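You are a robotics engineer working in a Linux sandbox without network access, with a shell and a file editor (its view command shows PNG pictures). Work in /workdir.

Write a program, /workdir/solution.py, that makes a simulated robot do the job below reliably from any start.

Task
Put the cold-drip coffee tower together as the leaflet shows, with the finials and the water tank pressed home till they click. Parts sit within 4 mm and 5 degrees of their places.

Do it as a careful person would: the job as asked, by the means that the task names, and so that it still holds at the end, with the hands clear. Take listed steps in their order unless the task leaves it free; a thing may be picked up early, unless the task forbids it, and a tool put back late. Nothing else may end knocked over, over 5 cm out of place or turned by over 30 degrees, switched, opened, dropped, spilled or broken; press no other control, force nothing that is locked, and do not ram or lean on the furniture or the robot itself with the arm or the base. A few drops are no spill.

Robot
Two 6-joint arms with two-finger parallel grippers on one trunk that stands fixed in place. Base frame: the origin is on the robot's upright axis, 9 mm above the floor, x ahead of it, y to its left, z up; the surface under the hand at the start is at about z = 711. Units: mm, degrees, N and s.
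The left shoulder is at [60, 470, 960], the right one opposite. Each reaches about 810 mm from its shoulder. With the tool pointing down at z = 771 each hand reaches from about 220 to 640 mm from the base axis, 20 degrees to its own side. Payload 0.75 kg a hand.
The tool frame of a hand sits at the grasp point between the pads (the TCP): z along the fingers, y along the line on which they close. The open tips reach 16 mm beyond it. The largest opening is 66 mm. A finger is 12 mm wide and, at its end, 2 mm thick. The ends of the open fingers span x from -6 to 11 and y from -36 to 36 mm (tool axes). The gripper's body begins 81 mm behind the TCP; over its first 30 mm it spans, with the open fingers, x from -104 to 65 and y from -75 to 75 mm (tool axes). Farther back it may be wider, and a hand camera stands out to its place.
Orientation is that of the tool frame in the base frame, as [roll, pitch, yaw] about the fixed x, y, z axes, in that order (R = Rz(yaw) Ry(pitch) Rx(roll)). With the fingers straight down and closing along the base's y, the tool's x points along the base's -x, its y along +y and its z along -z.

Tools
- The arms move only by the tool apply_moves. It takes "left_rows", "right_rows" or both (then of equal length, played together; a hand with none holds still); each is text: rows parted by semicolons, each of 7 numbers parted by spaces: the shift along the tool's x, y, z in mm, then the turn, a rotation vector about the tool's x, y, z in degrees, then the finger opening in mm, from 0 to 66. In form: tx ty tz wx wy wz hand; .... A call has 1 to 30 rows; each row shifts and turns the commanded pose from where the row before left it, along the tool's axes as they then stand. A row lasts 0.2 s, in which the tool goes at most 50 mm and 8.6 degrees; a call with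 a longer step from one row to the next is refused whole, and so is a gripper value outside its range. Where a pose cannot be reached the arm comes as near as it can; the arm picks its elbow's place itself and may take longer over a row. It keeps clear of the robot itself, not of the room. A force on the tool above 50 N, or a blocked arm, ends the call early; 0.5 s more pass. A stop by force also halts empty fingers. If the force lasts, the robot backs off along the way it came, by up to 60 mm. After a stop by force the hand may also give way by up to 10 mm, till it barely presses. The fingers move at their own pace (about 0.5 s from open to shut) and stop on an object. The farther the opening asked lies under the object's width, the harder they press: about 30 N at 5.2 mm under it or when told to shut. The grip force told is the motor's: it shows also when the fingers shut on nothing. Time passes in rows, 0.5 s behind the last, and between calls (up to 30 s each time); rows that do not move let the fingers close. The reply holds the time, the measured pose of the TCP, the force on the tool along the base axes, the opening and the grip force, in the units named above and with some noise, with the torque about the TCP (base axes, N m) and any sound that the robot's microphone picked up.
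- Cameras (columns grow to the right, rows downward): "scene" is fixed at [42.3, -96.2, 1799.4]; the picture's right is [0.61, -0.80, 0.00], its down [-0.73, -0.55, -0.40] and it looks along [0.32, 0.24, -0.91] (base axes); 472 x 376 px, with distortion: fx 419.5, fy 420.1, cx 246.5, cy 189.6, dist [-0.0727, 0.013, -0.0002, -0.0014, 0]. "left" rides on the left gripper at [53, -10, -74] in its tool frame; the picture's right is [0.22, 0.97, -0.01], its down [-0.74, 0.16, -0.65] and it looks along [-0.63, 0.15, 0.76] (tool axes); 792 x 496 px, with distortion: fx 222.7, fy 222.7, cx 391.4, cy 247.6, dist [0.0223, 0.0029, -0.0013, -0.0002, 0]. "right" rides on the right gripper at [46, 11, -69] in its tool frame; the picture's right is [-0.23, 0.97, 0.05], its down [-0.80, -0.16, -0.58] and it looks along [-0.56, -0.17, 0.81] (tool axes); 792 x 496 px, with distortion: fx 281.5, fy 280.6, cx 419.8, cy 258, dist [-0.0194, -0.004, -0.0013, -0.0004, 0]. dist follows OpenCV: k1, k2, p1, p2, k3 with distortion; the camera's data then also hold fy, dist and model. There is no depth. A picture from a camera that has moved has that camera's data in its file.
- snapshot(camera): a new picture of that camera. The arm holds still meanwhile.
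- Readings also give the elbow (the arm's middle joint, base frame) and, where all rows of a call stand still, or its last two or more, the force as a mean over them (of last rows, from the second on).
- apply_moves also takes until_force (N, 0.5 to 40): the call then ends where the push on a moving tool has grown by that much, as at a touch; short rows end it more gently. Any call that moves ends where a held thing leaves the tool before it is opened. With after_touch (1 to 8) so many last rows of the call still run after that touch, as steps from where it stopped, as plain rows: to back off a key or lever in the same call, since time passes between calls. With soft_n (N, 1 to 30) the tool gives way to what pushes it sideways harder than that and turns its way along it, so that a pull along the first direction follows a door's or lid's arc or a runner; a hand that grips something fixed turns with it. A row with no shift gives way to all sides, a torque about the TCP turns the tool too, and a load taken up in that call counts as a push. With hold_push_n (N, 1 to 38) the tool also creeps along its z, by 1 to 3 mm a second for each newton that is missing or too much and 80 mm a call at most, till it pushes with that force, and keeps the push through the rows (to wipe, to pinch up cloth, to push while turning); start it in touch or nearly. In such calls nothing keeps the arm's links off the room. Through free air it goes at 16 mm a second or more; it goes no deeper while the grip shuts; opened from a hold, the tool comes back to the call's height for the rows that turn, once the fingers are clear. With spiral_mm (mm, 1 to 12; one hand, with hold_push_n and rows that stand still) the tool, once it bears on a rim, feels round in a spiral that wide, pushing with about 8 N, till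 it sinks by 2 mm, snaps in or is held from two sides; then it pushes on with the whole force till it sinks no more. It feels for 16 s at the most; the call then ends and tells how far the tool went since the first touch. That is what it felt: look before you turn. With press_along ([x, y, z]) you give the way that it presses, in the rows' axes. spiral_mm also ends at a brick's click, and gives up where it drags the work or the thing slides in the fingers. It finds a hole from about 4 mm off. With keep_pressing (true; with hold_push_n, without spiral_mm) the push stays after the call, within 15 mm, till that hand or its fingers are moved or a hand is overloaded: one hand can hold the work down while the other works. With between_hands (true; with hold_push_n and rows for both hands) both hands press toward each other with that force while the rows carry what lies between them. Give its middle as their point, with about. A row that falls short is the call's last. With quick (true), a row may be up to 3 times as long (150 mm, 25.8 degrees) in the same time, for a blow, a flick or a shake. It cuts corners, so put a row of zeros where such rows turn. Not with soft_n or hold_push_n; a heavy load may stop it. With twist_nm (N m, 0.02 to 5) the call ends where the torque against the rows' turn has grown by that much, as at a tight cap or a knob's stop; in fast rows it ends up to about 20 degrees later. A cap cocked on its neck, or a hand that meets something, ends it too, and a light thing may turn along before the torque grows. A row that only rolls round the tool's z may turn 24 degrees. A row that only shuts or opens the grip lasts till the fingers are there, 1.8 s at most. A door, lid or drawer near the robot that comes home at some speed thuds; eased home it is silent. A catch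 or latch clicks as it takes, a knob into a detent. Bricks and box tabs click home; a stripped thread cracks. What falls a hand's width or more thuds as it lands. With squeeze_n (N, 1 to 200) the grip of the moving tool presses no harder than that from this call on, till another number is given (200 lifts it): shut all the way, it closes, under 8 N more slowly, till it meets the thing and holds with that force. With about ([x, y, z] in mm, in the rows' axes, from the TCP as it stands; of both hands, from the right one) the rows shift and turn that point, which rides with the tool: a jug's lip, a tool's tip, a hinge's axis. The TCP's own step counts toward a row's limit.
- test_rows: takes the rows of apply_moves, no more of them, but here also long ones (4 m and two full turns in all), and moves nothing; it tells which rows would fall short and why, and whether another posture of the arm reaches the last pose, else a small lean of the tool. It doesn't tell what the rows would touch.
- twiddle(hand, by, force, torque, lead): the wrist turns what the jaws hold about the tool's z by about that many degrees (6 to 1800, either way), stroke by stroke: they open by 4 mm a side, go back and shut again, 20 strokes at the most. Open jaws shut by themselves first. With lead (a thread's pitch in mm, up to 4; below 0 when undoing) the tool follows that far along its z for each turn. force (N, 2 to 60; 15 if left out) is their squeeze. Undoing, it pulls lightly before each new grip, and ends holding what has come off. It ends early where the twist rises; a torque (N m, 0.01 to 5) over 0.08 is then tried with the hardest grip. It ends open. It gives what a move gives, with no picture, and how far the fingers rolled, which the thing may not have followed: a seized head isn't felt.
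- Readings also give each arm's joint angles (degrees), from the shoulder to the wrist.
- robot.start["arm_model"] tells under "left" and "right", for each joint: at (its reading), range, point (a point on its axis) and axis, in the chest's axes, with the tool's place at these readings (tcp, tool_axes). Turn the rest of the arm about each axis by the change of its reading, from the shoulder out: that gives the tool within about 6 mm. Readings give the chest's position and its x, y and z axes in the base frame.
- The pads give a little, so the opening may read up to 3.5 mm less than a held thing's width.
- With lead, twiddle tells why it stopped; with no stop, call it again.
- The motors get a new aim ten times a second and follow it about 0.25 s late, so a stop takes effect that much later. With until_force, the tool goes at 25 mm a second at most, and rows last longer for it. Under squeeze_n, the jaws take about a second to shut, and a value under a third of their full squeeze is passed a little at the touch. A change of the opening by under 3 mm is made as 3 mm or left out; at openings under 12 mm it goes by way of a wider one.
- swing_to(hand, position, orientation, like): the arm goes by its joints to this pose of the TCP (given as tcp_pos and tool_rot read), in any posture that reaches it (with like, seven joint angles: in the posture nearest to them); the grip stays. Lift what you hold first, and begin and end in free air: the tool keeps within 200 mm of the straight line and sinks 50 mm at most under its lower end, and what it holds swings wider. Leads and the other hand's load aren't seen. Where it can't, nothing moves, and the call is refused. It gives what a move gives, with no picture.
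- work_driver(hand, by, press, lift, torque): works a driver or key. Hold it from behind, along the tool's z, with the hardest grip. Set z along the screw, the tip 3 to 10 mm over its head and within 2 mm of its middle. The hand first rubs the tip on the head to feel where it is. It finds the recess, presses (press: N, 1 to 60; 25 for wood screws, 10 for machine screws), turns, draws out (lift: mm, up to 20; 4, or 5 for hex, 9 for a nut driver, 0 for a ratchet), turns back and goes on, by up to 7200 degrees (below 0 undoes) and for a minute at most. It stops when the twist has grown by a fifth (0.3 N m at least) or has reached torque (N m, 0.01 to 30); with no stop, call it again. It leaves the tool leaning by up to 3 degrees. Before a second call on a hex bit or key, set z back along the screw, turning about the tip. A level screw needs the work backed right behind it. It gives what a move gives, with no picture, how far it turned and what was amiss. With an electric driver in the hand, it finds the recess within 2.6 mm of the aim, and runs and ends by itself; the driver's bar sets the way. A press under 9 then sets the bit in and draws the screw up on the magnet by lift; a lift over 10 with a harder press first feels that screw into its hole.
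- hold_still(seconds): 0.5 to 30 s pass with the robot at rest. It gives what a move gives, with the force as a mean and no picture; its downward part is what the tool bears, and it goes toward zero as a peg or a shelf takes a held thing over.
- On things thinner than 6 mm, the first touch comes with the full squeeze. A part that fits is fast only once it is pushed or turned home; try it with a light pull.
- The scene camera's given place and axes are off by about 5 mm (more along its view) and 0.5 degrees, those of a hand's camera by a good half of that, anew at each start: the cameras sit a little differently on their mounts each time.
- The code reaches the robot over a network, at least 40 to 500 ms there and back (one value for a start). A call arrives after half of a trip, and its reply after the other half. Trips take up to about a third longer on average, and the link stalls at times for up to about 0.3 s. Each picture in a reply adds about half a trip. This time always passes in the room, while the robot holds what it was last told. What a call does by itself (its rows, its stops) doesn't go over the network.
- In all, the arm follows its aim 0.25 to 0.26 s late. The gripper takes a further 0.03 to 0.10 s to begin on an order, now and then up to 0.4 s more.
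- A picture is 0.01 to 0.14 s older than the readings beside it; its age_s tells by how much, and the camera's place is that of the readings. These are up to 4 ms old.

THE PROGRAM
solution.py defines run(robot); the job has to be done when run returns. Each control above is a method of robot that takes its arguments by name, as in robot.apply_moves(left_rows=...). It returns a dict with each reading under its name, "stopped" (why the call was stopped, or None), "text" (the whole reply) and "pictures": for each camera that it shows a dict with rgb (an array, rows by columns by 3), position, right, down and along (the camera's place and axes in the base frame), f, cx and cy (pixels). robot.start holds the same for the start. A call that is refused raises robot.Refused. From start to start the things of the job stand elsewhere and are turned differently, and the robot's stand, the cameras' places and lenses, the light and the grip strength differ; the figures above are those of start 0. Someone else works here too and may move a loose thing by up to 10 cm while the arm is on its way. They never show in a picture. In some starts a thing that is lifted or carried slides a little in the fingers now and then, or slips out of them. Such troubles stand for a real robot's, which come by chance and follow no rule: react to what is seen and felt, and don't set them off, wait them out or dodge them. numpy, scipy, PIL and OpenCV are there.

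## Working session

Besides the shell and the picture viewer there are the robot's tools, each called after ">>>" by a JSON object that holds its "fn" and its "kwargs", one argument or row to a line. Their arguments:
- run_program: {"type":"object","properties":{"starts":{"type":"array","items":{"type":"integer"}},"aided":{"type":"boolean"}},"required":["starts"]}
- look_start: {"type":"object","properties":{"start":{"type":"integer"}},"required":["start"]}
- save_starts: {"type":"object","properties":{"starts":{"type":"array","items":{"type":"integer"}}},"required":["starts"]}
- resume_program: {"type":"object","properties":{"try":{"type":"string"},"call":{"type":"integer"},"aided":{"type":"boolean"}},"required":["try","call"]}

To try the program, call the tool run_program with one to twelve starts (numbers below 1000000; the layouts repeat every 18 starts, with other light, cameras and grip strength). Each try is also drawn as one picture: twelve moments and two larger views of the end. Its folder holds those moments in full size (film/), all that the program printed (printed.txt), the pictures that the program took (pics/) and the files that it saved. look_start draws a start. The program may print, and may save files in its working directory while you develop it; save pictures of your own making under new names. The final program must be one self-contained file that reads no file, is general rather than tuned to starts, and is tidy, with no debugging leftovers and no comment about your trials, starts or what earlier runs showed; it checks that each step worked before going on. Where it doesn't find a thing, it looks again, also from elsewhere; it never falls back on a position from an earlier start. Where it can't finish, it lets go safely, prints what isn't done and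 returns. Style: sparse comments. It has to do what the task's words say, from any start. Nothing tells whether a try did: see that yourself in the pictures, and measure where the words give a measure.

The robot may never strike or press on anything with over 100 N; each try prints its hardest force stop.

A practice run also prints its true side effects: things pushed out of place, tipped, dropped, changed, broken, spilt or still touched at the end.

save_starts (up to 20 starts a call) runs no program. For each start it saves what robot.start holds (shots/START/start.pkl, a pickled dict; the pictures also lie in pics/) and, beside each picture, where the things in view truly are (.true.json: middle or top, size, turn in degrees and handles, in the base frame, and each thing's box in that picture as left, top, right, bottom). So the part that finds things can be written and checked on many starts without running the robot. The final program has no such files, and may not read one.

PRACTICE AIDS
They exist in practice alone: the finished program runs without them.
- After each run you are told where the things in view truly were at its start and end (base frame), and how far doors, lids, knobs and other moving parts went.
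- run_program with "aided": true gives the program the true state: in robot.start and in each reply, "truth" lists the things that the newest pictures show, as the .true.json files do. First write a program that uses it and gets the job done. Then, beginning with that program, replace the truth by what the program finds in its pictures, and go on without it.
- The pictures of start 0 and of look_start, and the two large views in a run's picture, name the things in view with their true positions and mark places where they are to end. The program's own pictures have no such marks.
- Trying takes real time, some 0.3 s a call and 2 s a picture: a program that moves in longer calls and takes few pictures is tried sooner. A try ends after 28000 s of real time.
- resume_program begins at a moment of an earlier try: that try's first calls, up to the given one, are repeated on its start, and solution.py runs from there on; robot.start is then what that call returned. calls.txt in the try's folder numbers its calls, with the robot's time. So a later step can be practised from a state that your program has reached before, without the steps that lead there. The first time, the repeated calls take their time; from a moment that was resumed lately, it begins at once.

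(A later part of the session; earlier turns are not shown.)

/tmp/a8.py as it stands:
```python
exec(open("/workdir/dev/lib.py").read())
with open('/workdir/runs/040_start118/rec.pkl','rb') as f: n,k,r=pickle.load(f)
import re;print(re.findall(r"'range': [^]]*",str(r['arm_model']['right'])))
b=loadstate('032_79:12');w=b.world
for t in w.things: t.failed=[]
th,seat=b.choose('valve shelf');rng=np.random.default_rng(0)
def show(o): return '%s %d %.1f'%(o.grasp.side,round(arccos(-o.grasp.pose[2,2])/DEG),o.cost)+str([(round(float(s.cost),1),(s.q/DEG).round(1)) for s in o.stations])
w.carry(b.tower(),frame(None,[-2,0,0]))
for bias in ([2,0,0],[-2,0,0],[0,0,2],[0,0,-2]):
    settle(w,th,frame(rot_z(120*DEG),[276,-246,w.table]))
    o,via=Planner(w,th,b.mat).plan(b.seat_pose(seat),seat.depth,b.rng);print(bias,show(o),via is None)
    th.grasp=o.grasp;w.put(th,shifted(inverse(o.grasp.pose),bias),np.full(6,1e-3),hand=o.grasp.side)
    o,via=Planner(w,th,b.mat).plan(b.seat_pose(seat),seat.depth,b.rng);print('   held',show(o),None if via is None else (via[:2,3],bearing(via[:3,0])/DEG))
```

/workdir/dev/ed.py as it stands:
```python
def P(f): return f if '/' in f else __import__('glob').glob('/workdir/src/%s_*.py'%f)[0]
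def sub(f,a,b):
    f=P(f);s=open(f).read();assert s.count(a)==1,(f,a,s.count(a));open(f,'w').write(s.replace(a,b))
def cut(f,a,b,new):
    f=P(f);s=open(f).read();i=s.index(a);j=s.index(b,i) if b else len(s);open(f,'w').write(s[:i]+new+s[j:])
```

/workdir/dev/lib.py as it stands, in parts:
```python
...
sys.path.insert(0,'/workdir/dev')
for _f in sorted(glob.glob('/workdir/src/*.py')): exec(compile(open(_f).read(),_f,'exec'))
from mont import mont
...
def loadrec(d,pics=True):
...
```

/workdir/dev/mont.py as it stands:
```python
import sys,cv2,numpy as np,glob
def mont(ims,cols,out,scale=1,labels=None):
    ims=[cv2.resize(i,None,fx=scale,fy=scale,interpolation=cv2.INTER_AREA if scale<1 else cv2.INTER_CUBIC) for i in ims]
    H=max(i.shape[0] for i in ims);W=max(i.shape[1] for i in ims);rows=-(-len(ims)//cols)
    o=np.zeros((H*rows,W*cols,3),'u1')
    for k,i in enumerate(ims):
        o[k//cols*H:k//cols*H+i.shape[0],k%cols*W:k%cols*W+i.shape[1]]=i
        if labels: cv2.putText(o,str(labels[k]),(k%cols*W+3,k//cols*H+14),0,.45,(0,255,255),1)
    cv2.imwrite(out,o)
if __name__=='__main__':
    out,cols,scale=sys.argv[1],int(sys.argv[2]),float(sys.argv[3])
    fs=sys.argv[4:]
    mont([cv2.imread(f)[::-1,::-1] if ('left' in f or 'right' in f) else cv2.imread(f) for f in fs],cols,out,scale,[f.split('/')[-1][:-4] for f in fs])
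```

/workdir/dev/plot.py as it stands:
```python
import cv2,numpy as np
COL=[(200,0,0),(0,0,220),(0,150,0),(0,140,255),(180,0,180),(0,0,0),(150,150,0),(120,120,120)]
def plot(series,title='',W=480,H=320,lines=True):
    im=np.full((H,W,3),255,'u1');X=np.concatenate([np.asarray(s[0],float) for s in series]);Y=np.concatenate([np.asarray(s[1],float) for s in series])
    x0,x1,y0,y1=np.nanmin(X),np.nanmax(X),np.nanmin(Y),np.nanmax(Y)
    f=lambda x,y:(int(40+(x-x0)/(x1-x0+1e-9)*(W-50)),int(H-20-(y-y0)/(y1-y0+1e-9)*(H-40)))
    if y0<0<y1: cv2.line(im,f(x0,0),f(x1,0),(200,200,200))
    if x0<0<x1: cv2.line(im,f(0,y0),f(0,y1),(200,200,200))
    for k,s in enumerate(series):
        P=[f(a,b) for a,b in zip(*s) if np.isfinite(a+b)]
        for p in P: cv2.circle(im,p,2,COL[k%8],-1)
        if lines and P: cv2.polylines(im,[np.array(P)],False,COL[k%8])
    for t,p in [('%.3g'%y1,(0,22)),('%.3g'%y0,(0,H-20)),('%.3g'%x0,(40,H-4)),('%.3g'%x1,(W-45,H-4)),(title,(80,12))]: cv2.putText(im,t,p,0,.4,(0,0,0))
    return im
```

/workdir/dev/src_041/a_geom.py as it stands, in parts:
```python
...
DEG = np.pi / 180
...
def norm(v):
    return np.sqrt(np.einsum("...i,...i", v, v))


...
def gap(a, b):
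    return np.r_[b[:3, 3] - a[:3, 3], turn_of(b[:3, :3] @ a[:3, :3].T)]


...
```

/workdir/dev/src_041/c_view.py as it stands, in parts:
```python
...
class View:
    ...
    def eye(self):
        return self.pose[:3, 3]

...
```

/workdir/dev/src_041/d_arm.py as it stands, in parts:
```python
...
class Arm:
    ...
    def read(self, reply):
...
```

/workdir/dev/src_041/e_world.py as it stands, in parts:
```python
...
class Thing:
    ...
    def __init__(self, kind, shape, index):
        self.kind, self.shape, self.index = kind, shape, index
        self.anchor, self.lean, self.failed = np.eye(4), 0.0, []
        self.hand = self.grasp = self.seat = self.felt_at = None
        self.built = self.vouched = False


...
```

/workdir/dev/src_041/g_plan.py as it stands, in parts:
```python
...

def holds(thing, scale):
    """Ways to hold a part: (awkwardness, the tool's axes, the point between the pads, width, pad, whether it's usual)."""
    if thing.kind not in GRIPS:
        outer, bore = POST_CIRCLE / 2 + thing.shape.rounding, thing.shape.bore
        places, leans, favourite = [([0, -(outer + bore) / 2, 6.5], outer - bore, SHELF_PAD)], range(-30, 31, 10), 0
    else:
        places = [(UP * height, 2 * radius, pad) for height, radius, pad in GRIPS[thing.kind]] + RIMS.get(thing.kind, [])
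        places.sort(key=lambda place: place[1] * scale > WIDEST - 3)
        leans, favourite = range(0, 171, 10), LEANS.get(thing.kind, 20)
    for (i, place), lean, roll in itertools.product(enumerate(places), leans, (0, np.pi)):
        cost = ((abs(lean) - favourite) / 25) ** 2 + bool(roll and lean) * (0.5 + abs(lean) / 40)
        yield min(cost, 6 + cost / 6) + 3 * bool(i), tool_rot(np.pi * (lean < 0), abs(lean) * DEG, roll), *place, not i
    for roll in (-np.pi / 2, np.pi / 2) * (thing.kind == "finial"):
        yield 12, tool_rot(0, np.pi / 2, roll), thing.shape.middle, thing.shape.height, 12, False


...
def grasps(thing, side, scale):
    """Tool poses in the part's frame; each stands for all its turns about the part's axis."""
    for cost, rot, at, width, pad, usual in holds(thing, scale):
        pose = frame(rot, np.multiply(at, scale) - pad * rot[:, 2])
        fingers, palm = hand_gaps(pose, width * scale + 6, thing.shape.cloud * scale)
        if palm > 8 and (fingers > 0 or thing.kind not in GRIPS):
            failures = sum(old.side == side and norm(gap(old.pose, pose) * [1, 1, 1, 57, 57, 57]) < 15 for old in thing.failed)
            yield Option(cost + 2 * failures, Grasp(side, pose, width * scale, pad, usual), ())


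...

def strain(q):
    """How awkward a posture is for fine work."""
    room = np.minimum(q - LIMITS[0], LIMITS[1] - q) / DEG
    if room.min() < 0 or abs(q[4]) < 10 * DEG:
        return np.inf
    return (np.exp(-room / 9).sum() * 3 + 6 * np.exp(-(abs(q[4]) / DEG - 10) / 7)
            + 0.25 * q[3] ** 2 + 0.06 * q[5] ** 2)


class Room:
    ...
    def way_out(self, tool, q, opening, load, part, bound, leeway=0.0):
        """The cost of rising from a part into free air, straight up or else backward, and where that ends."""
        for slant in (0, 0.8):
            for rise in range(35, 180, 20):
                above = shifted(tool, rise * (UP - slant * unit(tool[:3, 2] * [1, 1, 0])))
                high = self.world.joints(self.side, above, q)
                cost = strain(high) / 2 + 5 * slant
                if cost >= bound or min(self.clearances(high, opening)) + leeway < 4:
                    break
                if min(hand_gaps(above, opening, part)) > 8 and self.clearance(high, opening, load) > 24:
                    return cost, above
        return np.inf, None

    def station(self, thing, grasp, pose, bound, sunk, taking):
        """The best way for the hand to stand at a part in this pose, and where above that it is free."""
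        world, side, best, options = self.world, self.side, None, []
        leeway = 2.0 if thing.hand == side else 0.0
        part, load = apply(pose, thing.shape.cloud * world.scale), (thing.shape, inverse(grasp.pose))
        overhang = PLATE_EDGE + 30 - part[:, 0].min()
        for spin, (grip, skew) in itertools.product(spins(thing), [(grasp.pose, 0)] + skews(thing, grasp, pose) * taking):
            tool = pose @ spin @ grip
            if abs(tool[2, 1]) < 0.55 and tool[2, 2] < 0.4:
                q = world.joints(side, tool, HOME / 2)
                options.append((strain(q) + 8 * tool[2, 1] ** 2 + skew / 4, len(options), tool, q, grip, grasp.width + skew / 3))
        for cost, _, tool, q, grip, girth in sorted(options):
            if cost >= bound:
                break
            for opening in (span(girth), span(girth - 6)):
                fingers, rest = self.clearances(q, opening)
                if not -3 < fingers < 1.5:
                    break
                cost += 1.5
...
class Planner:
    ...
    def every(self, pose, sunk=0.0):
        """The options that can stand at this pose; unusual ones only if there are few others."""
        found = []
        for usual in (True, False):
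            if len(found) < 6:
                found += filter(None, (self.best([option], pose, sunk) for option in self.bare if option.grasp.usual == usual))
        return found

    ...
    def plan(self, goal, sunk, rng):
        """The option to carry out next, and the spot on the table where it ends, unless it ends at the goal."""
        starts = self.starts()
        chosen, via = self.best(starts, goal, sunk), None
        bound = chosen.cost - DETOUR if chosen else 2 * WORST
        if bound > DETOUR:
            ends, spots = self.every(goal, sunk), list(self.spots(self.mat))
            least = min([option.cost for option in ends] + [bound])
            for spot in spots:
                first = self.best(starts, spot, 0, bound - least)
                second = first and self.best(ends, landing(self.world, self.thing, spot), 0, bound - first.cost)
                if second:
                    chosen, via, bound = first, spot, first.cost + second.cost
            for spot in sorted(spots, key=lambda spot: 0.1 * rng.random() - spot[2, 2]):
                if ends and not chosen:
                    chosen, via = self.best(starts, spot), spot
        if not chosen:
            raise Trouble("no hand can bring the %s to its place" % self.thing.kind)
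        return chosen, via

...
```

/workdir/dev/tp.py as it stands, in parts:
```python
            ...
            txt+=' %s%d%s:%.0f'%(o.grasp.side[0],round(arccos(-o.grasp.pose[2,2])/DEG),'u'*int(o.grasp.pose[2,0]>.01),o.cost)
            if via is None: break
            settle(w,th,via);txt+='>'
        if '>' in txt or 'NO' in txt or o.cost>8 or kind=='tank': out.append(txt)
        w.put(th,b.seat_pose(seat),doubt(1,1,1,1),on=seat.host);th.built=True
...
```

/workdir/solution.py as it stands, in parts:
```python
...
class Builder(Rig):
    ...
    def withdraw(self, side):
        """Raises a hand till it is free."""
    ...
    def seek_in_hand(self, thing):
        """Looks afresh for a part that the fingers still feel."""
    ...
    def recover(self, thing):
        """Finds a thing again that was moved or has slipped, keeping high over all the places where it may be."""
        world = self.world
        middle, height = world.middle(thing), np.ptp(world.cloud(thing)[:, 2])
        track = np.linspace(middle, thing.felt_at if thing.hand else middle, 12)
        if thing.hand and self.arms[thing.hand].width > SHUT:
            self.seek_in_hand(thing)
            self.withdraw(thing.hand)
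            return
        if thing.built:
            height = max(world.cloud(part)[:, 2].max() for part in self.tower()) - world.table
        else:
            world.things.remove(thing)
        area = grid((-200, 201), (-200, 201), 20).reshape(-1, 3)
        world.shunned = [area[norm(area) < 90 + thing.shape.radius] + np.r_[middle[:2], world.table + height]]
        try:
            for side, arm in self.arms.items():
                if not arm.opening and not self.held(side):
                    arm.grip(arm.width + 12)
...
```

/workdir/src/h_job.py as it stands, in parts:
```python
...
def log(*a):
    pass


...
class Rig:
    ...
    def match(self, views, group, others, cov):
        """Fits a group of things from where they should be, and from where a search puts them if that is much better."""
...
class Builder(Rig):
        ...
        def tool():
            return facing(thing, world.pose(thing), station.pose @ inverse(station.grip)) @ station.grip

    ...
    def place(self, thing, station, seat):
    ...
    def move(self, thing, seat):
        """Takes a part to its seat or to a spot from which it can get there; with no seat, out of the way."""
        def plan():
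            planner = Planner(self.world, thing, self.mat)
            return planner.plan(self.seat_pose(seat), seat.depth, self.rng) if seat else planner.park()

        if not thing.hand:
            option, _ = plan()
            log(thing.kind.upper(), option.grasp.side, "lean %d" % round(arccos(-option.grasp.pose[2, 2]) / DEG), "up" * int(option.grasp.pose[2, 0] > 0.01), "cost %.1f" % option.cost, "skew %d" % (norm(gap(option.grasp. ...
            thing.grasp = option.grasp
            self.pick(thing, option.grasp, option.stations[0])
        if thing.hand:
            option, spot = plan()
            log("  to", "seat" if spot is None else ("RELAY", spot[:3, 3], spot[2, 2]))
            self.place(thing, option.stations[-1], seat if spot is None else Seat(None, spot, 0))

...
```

```bash
cd /workdir; python3 - <<'E'
exec(open('/workdir/dev/ed.py').read())
sub('e','self.anchor, self.lean, self.failed = np.eye(4), 0.0, []','self.anchor, self.lean, self.failed, self.waits = np.eye(4), 0.0, [], []')
sub('g','''def holds(thing, scale):''','''def alike(a, b):
    return norm(gap(a, b) * [1, 1, 1, 57, 57, 57]) < 15


def holds(thing, scale):''')
sub('g','old.side == side and norm(gap(old.pose, pose) * [1, 1, 1, 57, 57, 57]) < 15 for','old.side == side and alike(old.pose, pose) for')
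sub('g','''def strain(q):''','''def strain(q, leeway=0.0):''')
sub('g','if room.min() < 0 or abs(q[4]) < 10 * DEG:','if (room + leeway * np.array([1, 1, 2, 1, 1, 1])).min() < 0 or abs(q[4]) < (10 - leeway) * DEG:')
sub('g','cost = strain(high) / 2','cost = strain(high, leeway) / 2')
sub('g','''                options.append((strain(q) + 8 * tool[2, 1] ** 2 + skew / 4, len(options), tool, q, grip, grasp.width + skew / 3))''','''                cost = strain(q, leeway) + 8 * tool[2, 1] ** 2 + skew / 4
                options.append((cost, len(options), tool, q, grip, grasp.width + skew / 3))''')
sub('g','''        leeway = 2.0 if thing.hand == side else 0.0
''','''        # A part never sits in the hand quite as planned.
        leeway = 2.0 if thing.hand == side else 0.0
''')
sub('g','''            ends, spots = self.every(goal, sunk), list(self.spots(self.mat))
''','''            ends = self.every(goal, sunk)
            spots = [spot for spot in self.spots(self.mat) if not any(alike(spot, old) for old in self.thing.waits)]
''')
sub('h','''        if not thing.hand:
            option, _ = plan()
''','''        direct = False
        if not thing.hand:
            option, spot = plan()
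''')
sub('h','''            thing.grasp = option.grasp
''','''            thing.grasp, direct = option.grasp, spot is None
''')
sub('h','''            self.place(thing, option.stations[-1],''','''            # Neither a spot nor a grasp that falls short of the seat may be chosen over and over.
            if seat and spot is not None:
                thing.waits.append(spot)
                thing.failed += [thing.grasp] * 4 * direct
            self.place(thing, option.stations[-1],''')
E
sed -n '/    def move(self/,/def push/p' src/h_job.py; cd dev; export OMP_NUM_THREADS=1 OPENBLAS_NUM_THREADS=1; timeout 500 python3 /tmp/a8.py
```

```text
    def move(self, thing, seat):
        """Takes a part to its seat or to a spot from which it can get there; with no seat, out of the way."""
        def plan():
            planner = Planner(self.world, thing, self.mat)
            return planner.plan(self.seat_pose(seat), seat.depth, self.rng) if seat else planner.park()

        direct = False
        if not thing.hand:
            option, spot = plan()
            log(thing.kind.upper(), option.grasp.side, "lean %d" % round(arccos(-option.grasp.pose[2, 2]) / DEG), "up" * int(option.grasp.pose[2, 0] > 0.01), "cost %.1f" % option.cost, "skew %d" % (norm(gap(option.grasp.pose, option.stations[0].grip)[3:]) / DEG))
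            thing.grasp, direct = option.grasp, spot is None
            self.pick(thing, option.grasp, option.stations[0])
        if thing.hand:
            option, spot = plan()
            log("  to", "seat" if spot is None else ("RELAY", spot[:3, 3], spot[2, 2]))
            # Neither a spot nor a grasp that falls short of the seat may be chosen over and over.
            if seat and spot is not None:
                thing.waits.append(spot)
                thing.failed += [thing.grasp] * 4 * direct
            self.place(thing, option.stations[-1], seat if spot is None else Seat(None, spot, 0))

    def push(self, thing):
["'range': [[-175.0, 175.0"]
[2, 0, 0] right 20 15.8[(6.4, array([  32.4,   29.8,  124.5,   41.4,   32.2, -125.7])), (8.8, array([46.3, 53.3, 24. ,  1.7, 83.2, -5.5]))] True
   held right 20 10.9[(10.9, array([46.3, 55.3, 20. ,  1.7, 85.3, -5.4]))] None
[-2, 0, 0] right 20 15.8[(6.4, array([  32.4,   29.8,  124.5,   41.4,   32.2, -125.7])), (8.8, array([46.3, 53.3, 24. ,  1.7, 83.2, -5.5]))] True
   held right 20 7.6[(7.6, array([46.3, 51.8, 27. ,  1.7, 81.7, -5.5]))] None
[0, 0, 2] right 20 15.8[(6.4, array([  32.4,   29.8,  124.5,   41.4,   32.2, -125.7])), (8.8, array([46.3, 53.3, 24. ,  1.7, 83.2, -5.5]))] True
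   held right 20 8.7[(8.7, array([46.3, 53.1, 24.1,  1.7, 83.4, -5.5]))] None
[0, 0, -2] right 20 15.8[(6.4, array([  32.4,   29.8,  124.5,   41.4,   32.2, -125.7])), (8.8, array([46.3, 53.3, 24. ,  1.7, 83.2, -5.5]))] True
   held right 20 8.8[(8.8, array([46.3, 53.5, 24. ,  1.7, 83.1, -5.5]))] None
```

```bash
cd /workdir/dev; export OMP_NUM_THREADS=1 OPENBLAS_NUM_THREADS=1; cat > /tmp/a9.py <<'E'
exec(open("/workdir/dev/lib.py").read())
import re,os
for d in sorted(glob.glob('/workdir/runs/0[23]*_start*')):
    if not os.path.exists(d+'/rec.pkl') or not os.path.exists(d+'/log.txt') or d.split('/')[-1]<'026': continue
    R=loadrec(d,False);cur=None
    for l in open(d+'/log.txt'):
        k=re.match(r'(\d+)/\d+ +([A-Z ]+) (left|right) lean',l)
        if k: cur=k[2],k[3]
        m=re.match(r'(\d+)/\d+ +(at \d|grip)',l)
        if m and cur and int(m[1])<len(R):
            q=R[int(m[1])][2].get(cur[1]+'_joint angles')
            if q is not None and abs(q[3])<36: print(d[-12:],cur,m[2],np.round(q))
E
timeout 550 python3 /tmp/a9.py
```

```text
/027_start50 ('FILTER SHELF', 'right') at 3 [ 50.  64.   0.  23.  17. 116.  27.]
/027_start50 ('FILTER SHELF', 'right') at 2 [ 61.  70.   0.  11. -17. 123.  22.]
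/027_start50 ('FILTER SHELF', 'right') at 3 [ 60.  64.   0.  22. -11. 119.  22.]
/027_start50 ('FILTER SHELF', 'right') at 4 [ 57.  64.   0.  28.  -5. 118.  20.]
/028_start58 ('SPREADER', 'right') at 1 [ 60.  53.   0.  33.   2.  66. -11.]
/031_start78 ('FILTER SHELF', 'right') at 0 [ 48.  59.   0.  29.  15.  71. 141.]
/031_start78 ('FILTER SHELF', 'right') at 1 [ 48.  59.   0.  33.  16.  67. 140.]
/032_start79 ('FINIAL', 'right') at 0 [46. 53.  0. 25.  4. 64. -7.]
/032_start79 ('FINIAL', 'right') at 1 [46. 51.  0. 32.  4. 58. -7.]
/032_start90 ('FINIAL', 'right') at 0 [ 65.  57.   0.  20.   2.  53. -14.]
/032_start90 ('FINIAL', 'right') at 1 [ 66.  54.   0.  30.   2.  47. -14.]
/032_start96 ('FILTER SHELF', 'right') at 0 [ 48.  59.   0.  34.  17.  67. 139.]
```

```bash
cd /workdir; export OMP_NUM_THREADS=1 OPENBLAS_NUM_THREADS=1; python3 - <<'E'
exec(open('/workdir/dev/ed.py').read())
sub('g','''            + 0.25 * q[3] ** 2''','''            + 8 * np.exp(-max(q[2] / DEG - 24, 0) / 5) + 0.25 * q[3] ** 2''')
s=open('dev/tp.py').read()
s=s.replace("o.cost)\n            if via is None: break","o.cost)\n            if via is None: txt+='(e%d)'%(o.stations[-1].q[2]/DEG)*bool(o.stations[-1].q[2]<36*DEG);break").replace("if '>' in txt or","if '(e' in txt or '>' in txt or")
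open('dev/tp.py','w').write(s)
l=open('dev/lib.py').read().replace("glob.glob('/workdir/src/*.py')","glob.glob(__import__('os').environ.get('SRC','/workdir/src')+'/*.py')");open('dev/lib.py','w').write(l)
E
cd dev; S="037_126 037_127 032_74 033_93 037_112 033_95 032_96 032_79 033_98 037_117 037_118 037_119 037_121 037_122 037_123 037_124 037_125"; ls -d ../runs/0[23]*_start{20,38,56,74,92,110}/s0.pkl 2>/dev/null
```

```text
../runs/026_start38/s0.pkl
../runs/028_start56/s0.pkl
../runs/031_start74/s0.pkl
../runs/032_start92/s0.pkl
```

```bash
cd /workdir/dev; export OMP_NUM_THREADS=1 OPENBLAS_NUM_THREADS=1; S="037_126 037_127 032_92 033_93 037_112 033_95 032_96 032_79 033_98 037_117 037_118 037_119 037_121 037_122 037_123 037_124 037_125"; (SRC=/workdir/dev/src_041 timeout 570 python3 tp.py $S > /tmp/o1 2>&1 & timeout 570 python3 tp.py $S > /tmp/o2 2>&1; wait); paste -d'\n' /tmp/o1 /tmp/o2
```

```text
037_126 36s [429. 190.] cor r20:5> l0:3 | fil r50:18 | fil r10:4> l10:3 | fil r50:11 | tak l80:3 | lid r10:1> l20:1
037_126 39s [429. 190.] cor r20:5> l0:3 | fil r50:19 | fil r10:4> l10:3 | fil r10:4> l10:3 | tak l80:3 | lid r10:1> l20:1
037_127 20s [407.  19.] tak l80:4
037_127 21s [407.  19.] tak l80:4
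032_92 24s [ 351. -108.] tak l50:1
032_92 25s [ 351. -108.] tak l50:1
033_93 24s [350.   3.] tak l60:2
033_93 24s [350.   3.] tak l60:2
037_112 37s [399. 111.] cor r40:11 | vaf l30u:13 | fil r10u:4> l10:4 | fil r40u:9 | tak l80:4
037_112 38s [399. 111.] cor r40:11 | vaf l30u:13 | fil r10u:4> l10:4 | fil r40u:9 | tak l80:4
033_95 43s [410. 161.] cor r30u:7> l10:3 | fif l30:15 | fil r30:7> l10:3 | fil r10:4> l10:3 | tak l50:2 | lid r20:2> l20:1
033_95 43s [410. 161.] cor r30u:7> l10:3 | fif l30:15 | fil r30:7> l10:3 | fil r10:4> l10:3 | tak l50:2 | lid r20:2> l20:1
032_96 32s [425.  67.] fif r30u:11 | vaf r10u:4> l20:9 | fil r10u:3> l10:4 | tak l90:9
032_96 33s [425.  67.] fif r30u:14 | vaf r10u:4> l20:9 | fil r10u:3> l10:4 | tak l90:9
032_79 26s [477.  19.] cor r20u:8 | vaf r30u:13> l20u:9 | fil r40:12 | tak l50:1
032_79 26s [477.  19.] cor r20u:8 | vaf r30u:13> l30u:9 | fil r40:13 | tak l50:1
033_98 23s [336. -22.] tak l60:3
033_98 24s [336. -22.] tak l60:3
037_117 24s [399.  13.] fil l40:17 | tak l50:2
037_117 24s [399.  13.] fil l40:17 | tak l50:2
037_118 23s [323.  43.] tak l80:2
037_118 23s [323.  43.] tak l80:2
037_119 21s [353.  70.] fil r40u:12 | fil r30u:9 | tak l80:3
037_119 21s [353.  70.] fil r40u:12 | fil r30u:10 | tak l80:3
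037_121 27s [365. -59.] fil r30:11 | tak l110u:15
037_121 27s [365. -59.] fil r30:11 | tak l110u:15
037_122 22s [336.  -4.] tak l50:1
037_122 22s [336.  -4.] tak l50:1
037_123 25s [ 372. -122.] sie l30:4> r0:4 | tak l60:2
037_123 25s [ 372. -122.] sie l30:4> r0:4 | tak l60:2
037_124 24s [357.  39.] tak l60:6
037_124 31s [357.  39.] tak l60:6
037_125 31s [315. -82.] tak l50:2
037_125 34s [315. -82.] tak l50:2
```

```bash
cd /workdir; python3 - <<'E'
exec(open('/workdir/dev/ed.py').read())
sub('h','''            self.seek_in_hand(thing)
            self.withdraw(thing.hand)
            return
''','''            self.seek_in_hand(thing)
            self.withdraw(thing.hand)
            return
        print("The %s %s; looking for it." % (thing.kind, "has slipped from the fingers" if thing.hand else "is not where it was"))
''')
E
python3 dev/build.py; cp -r src dev/src_042; cp solution.py dev/final_042.py
```

```text
unused local edges eye
unused local sketch places
unused local sketch eye
unused local depth lean
unused local support row
unused local support row
unused row 875
unused row 876
2402 lines; long: []
```

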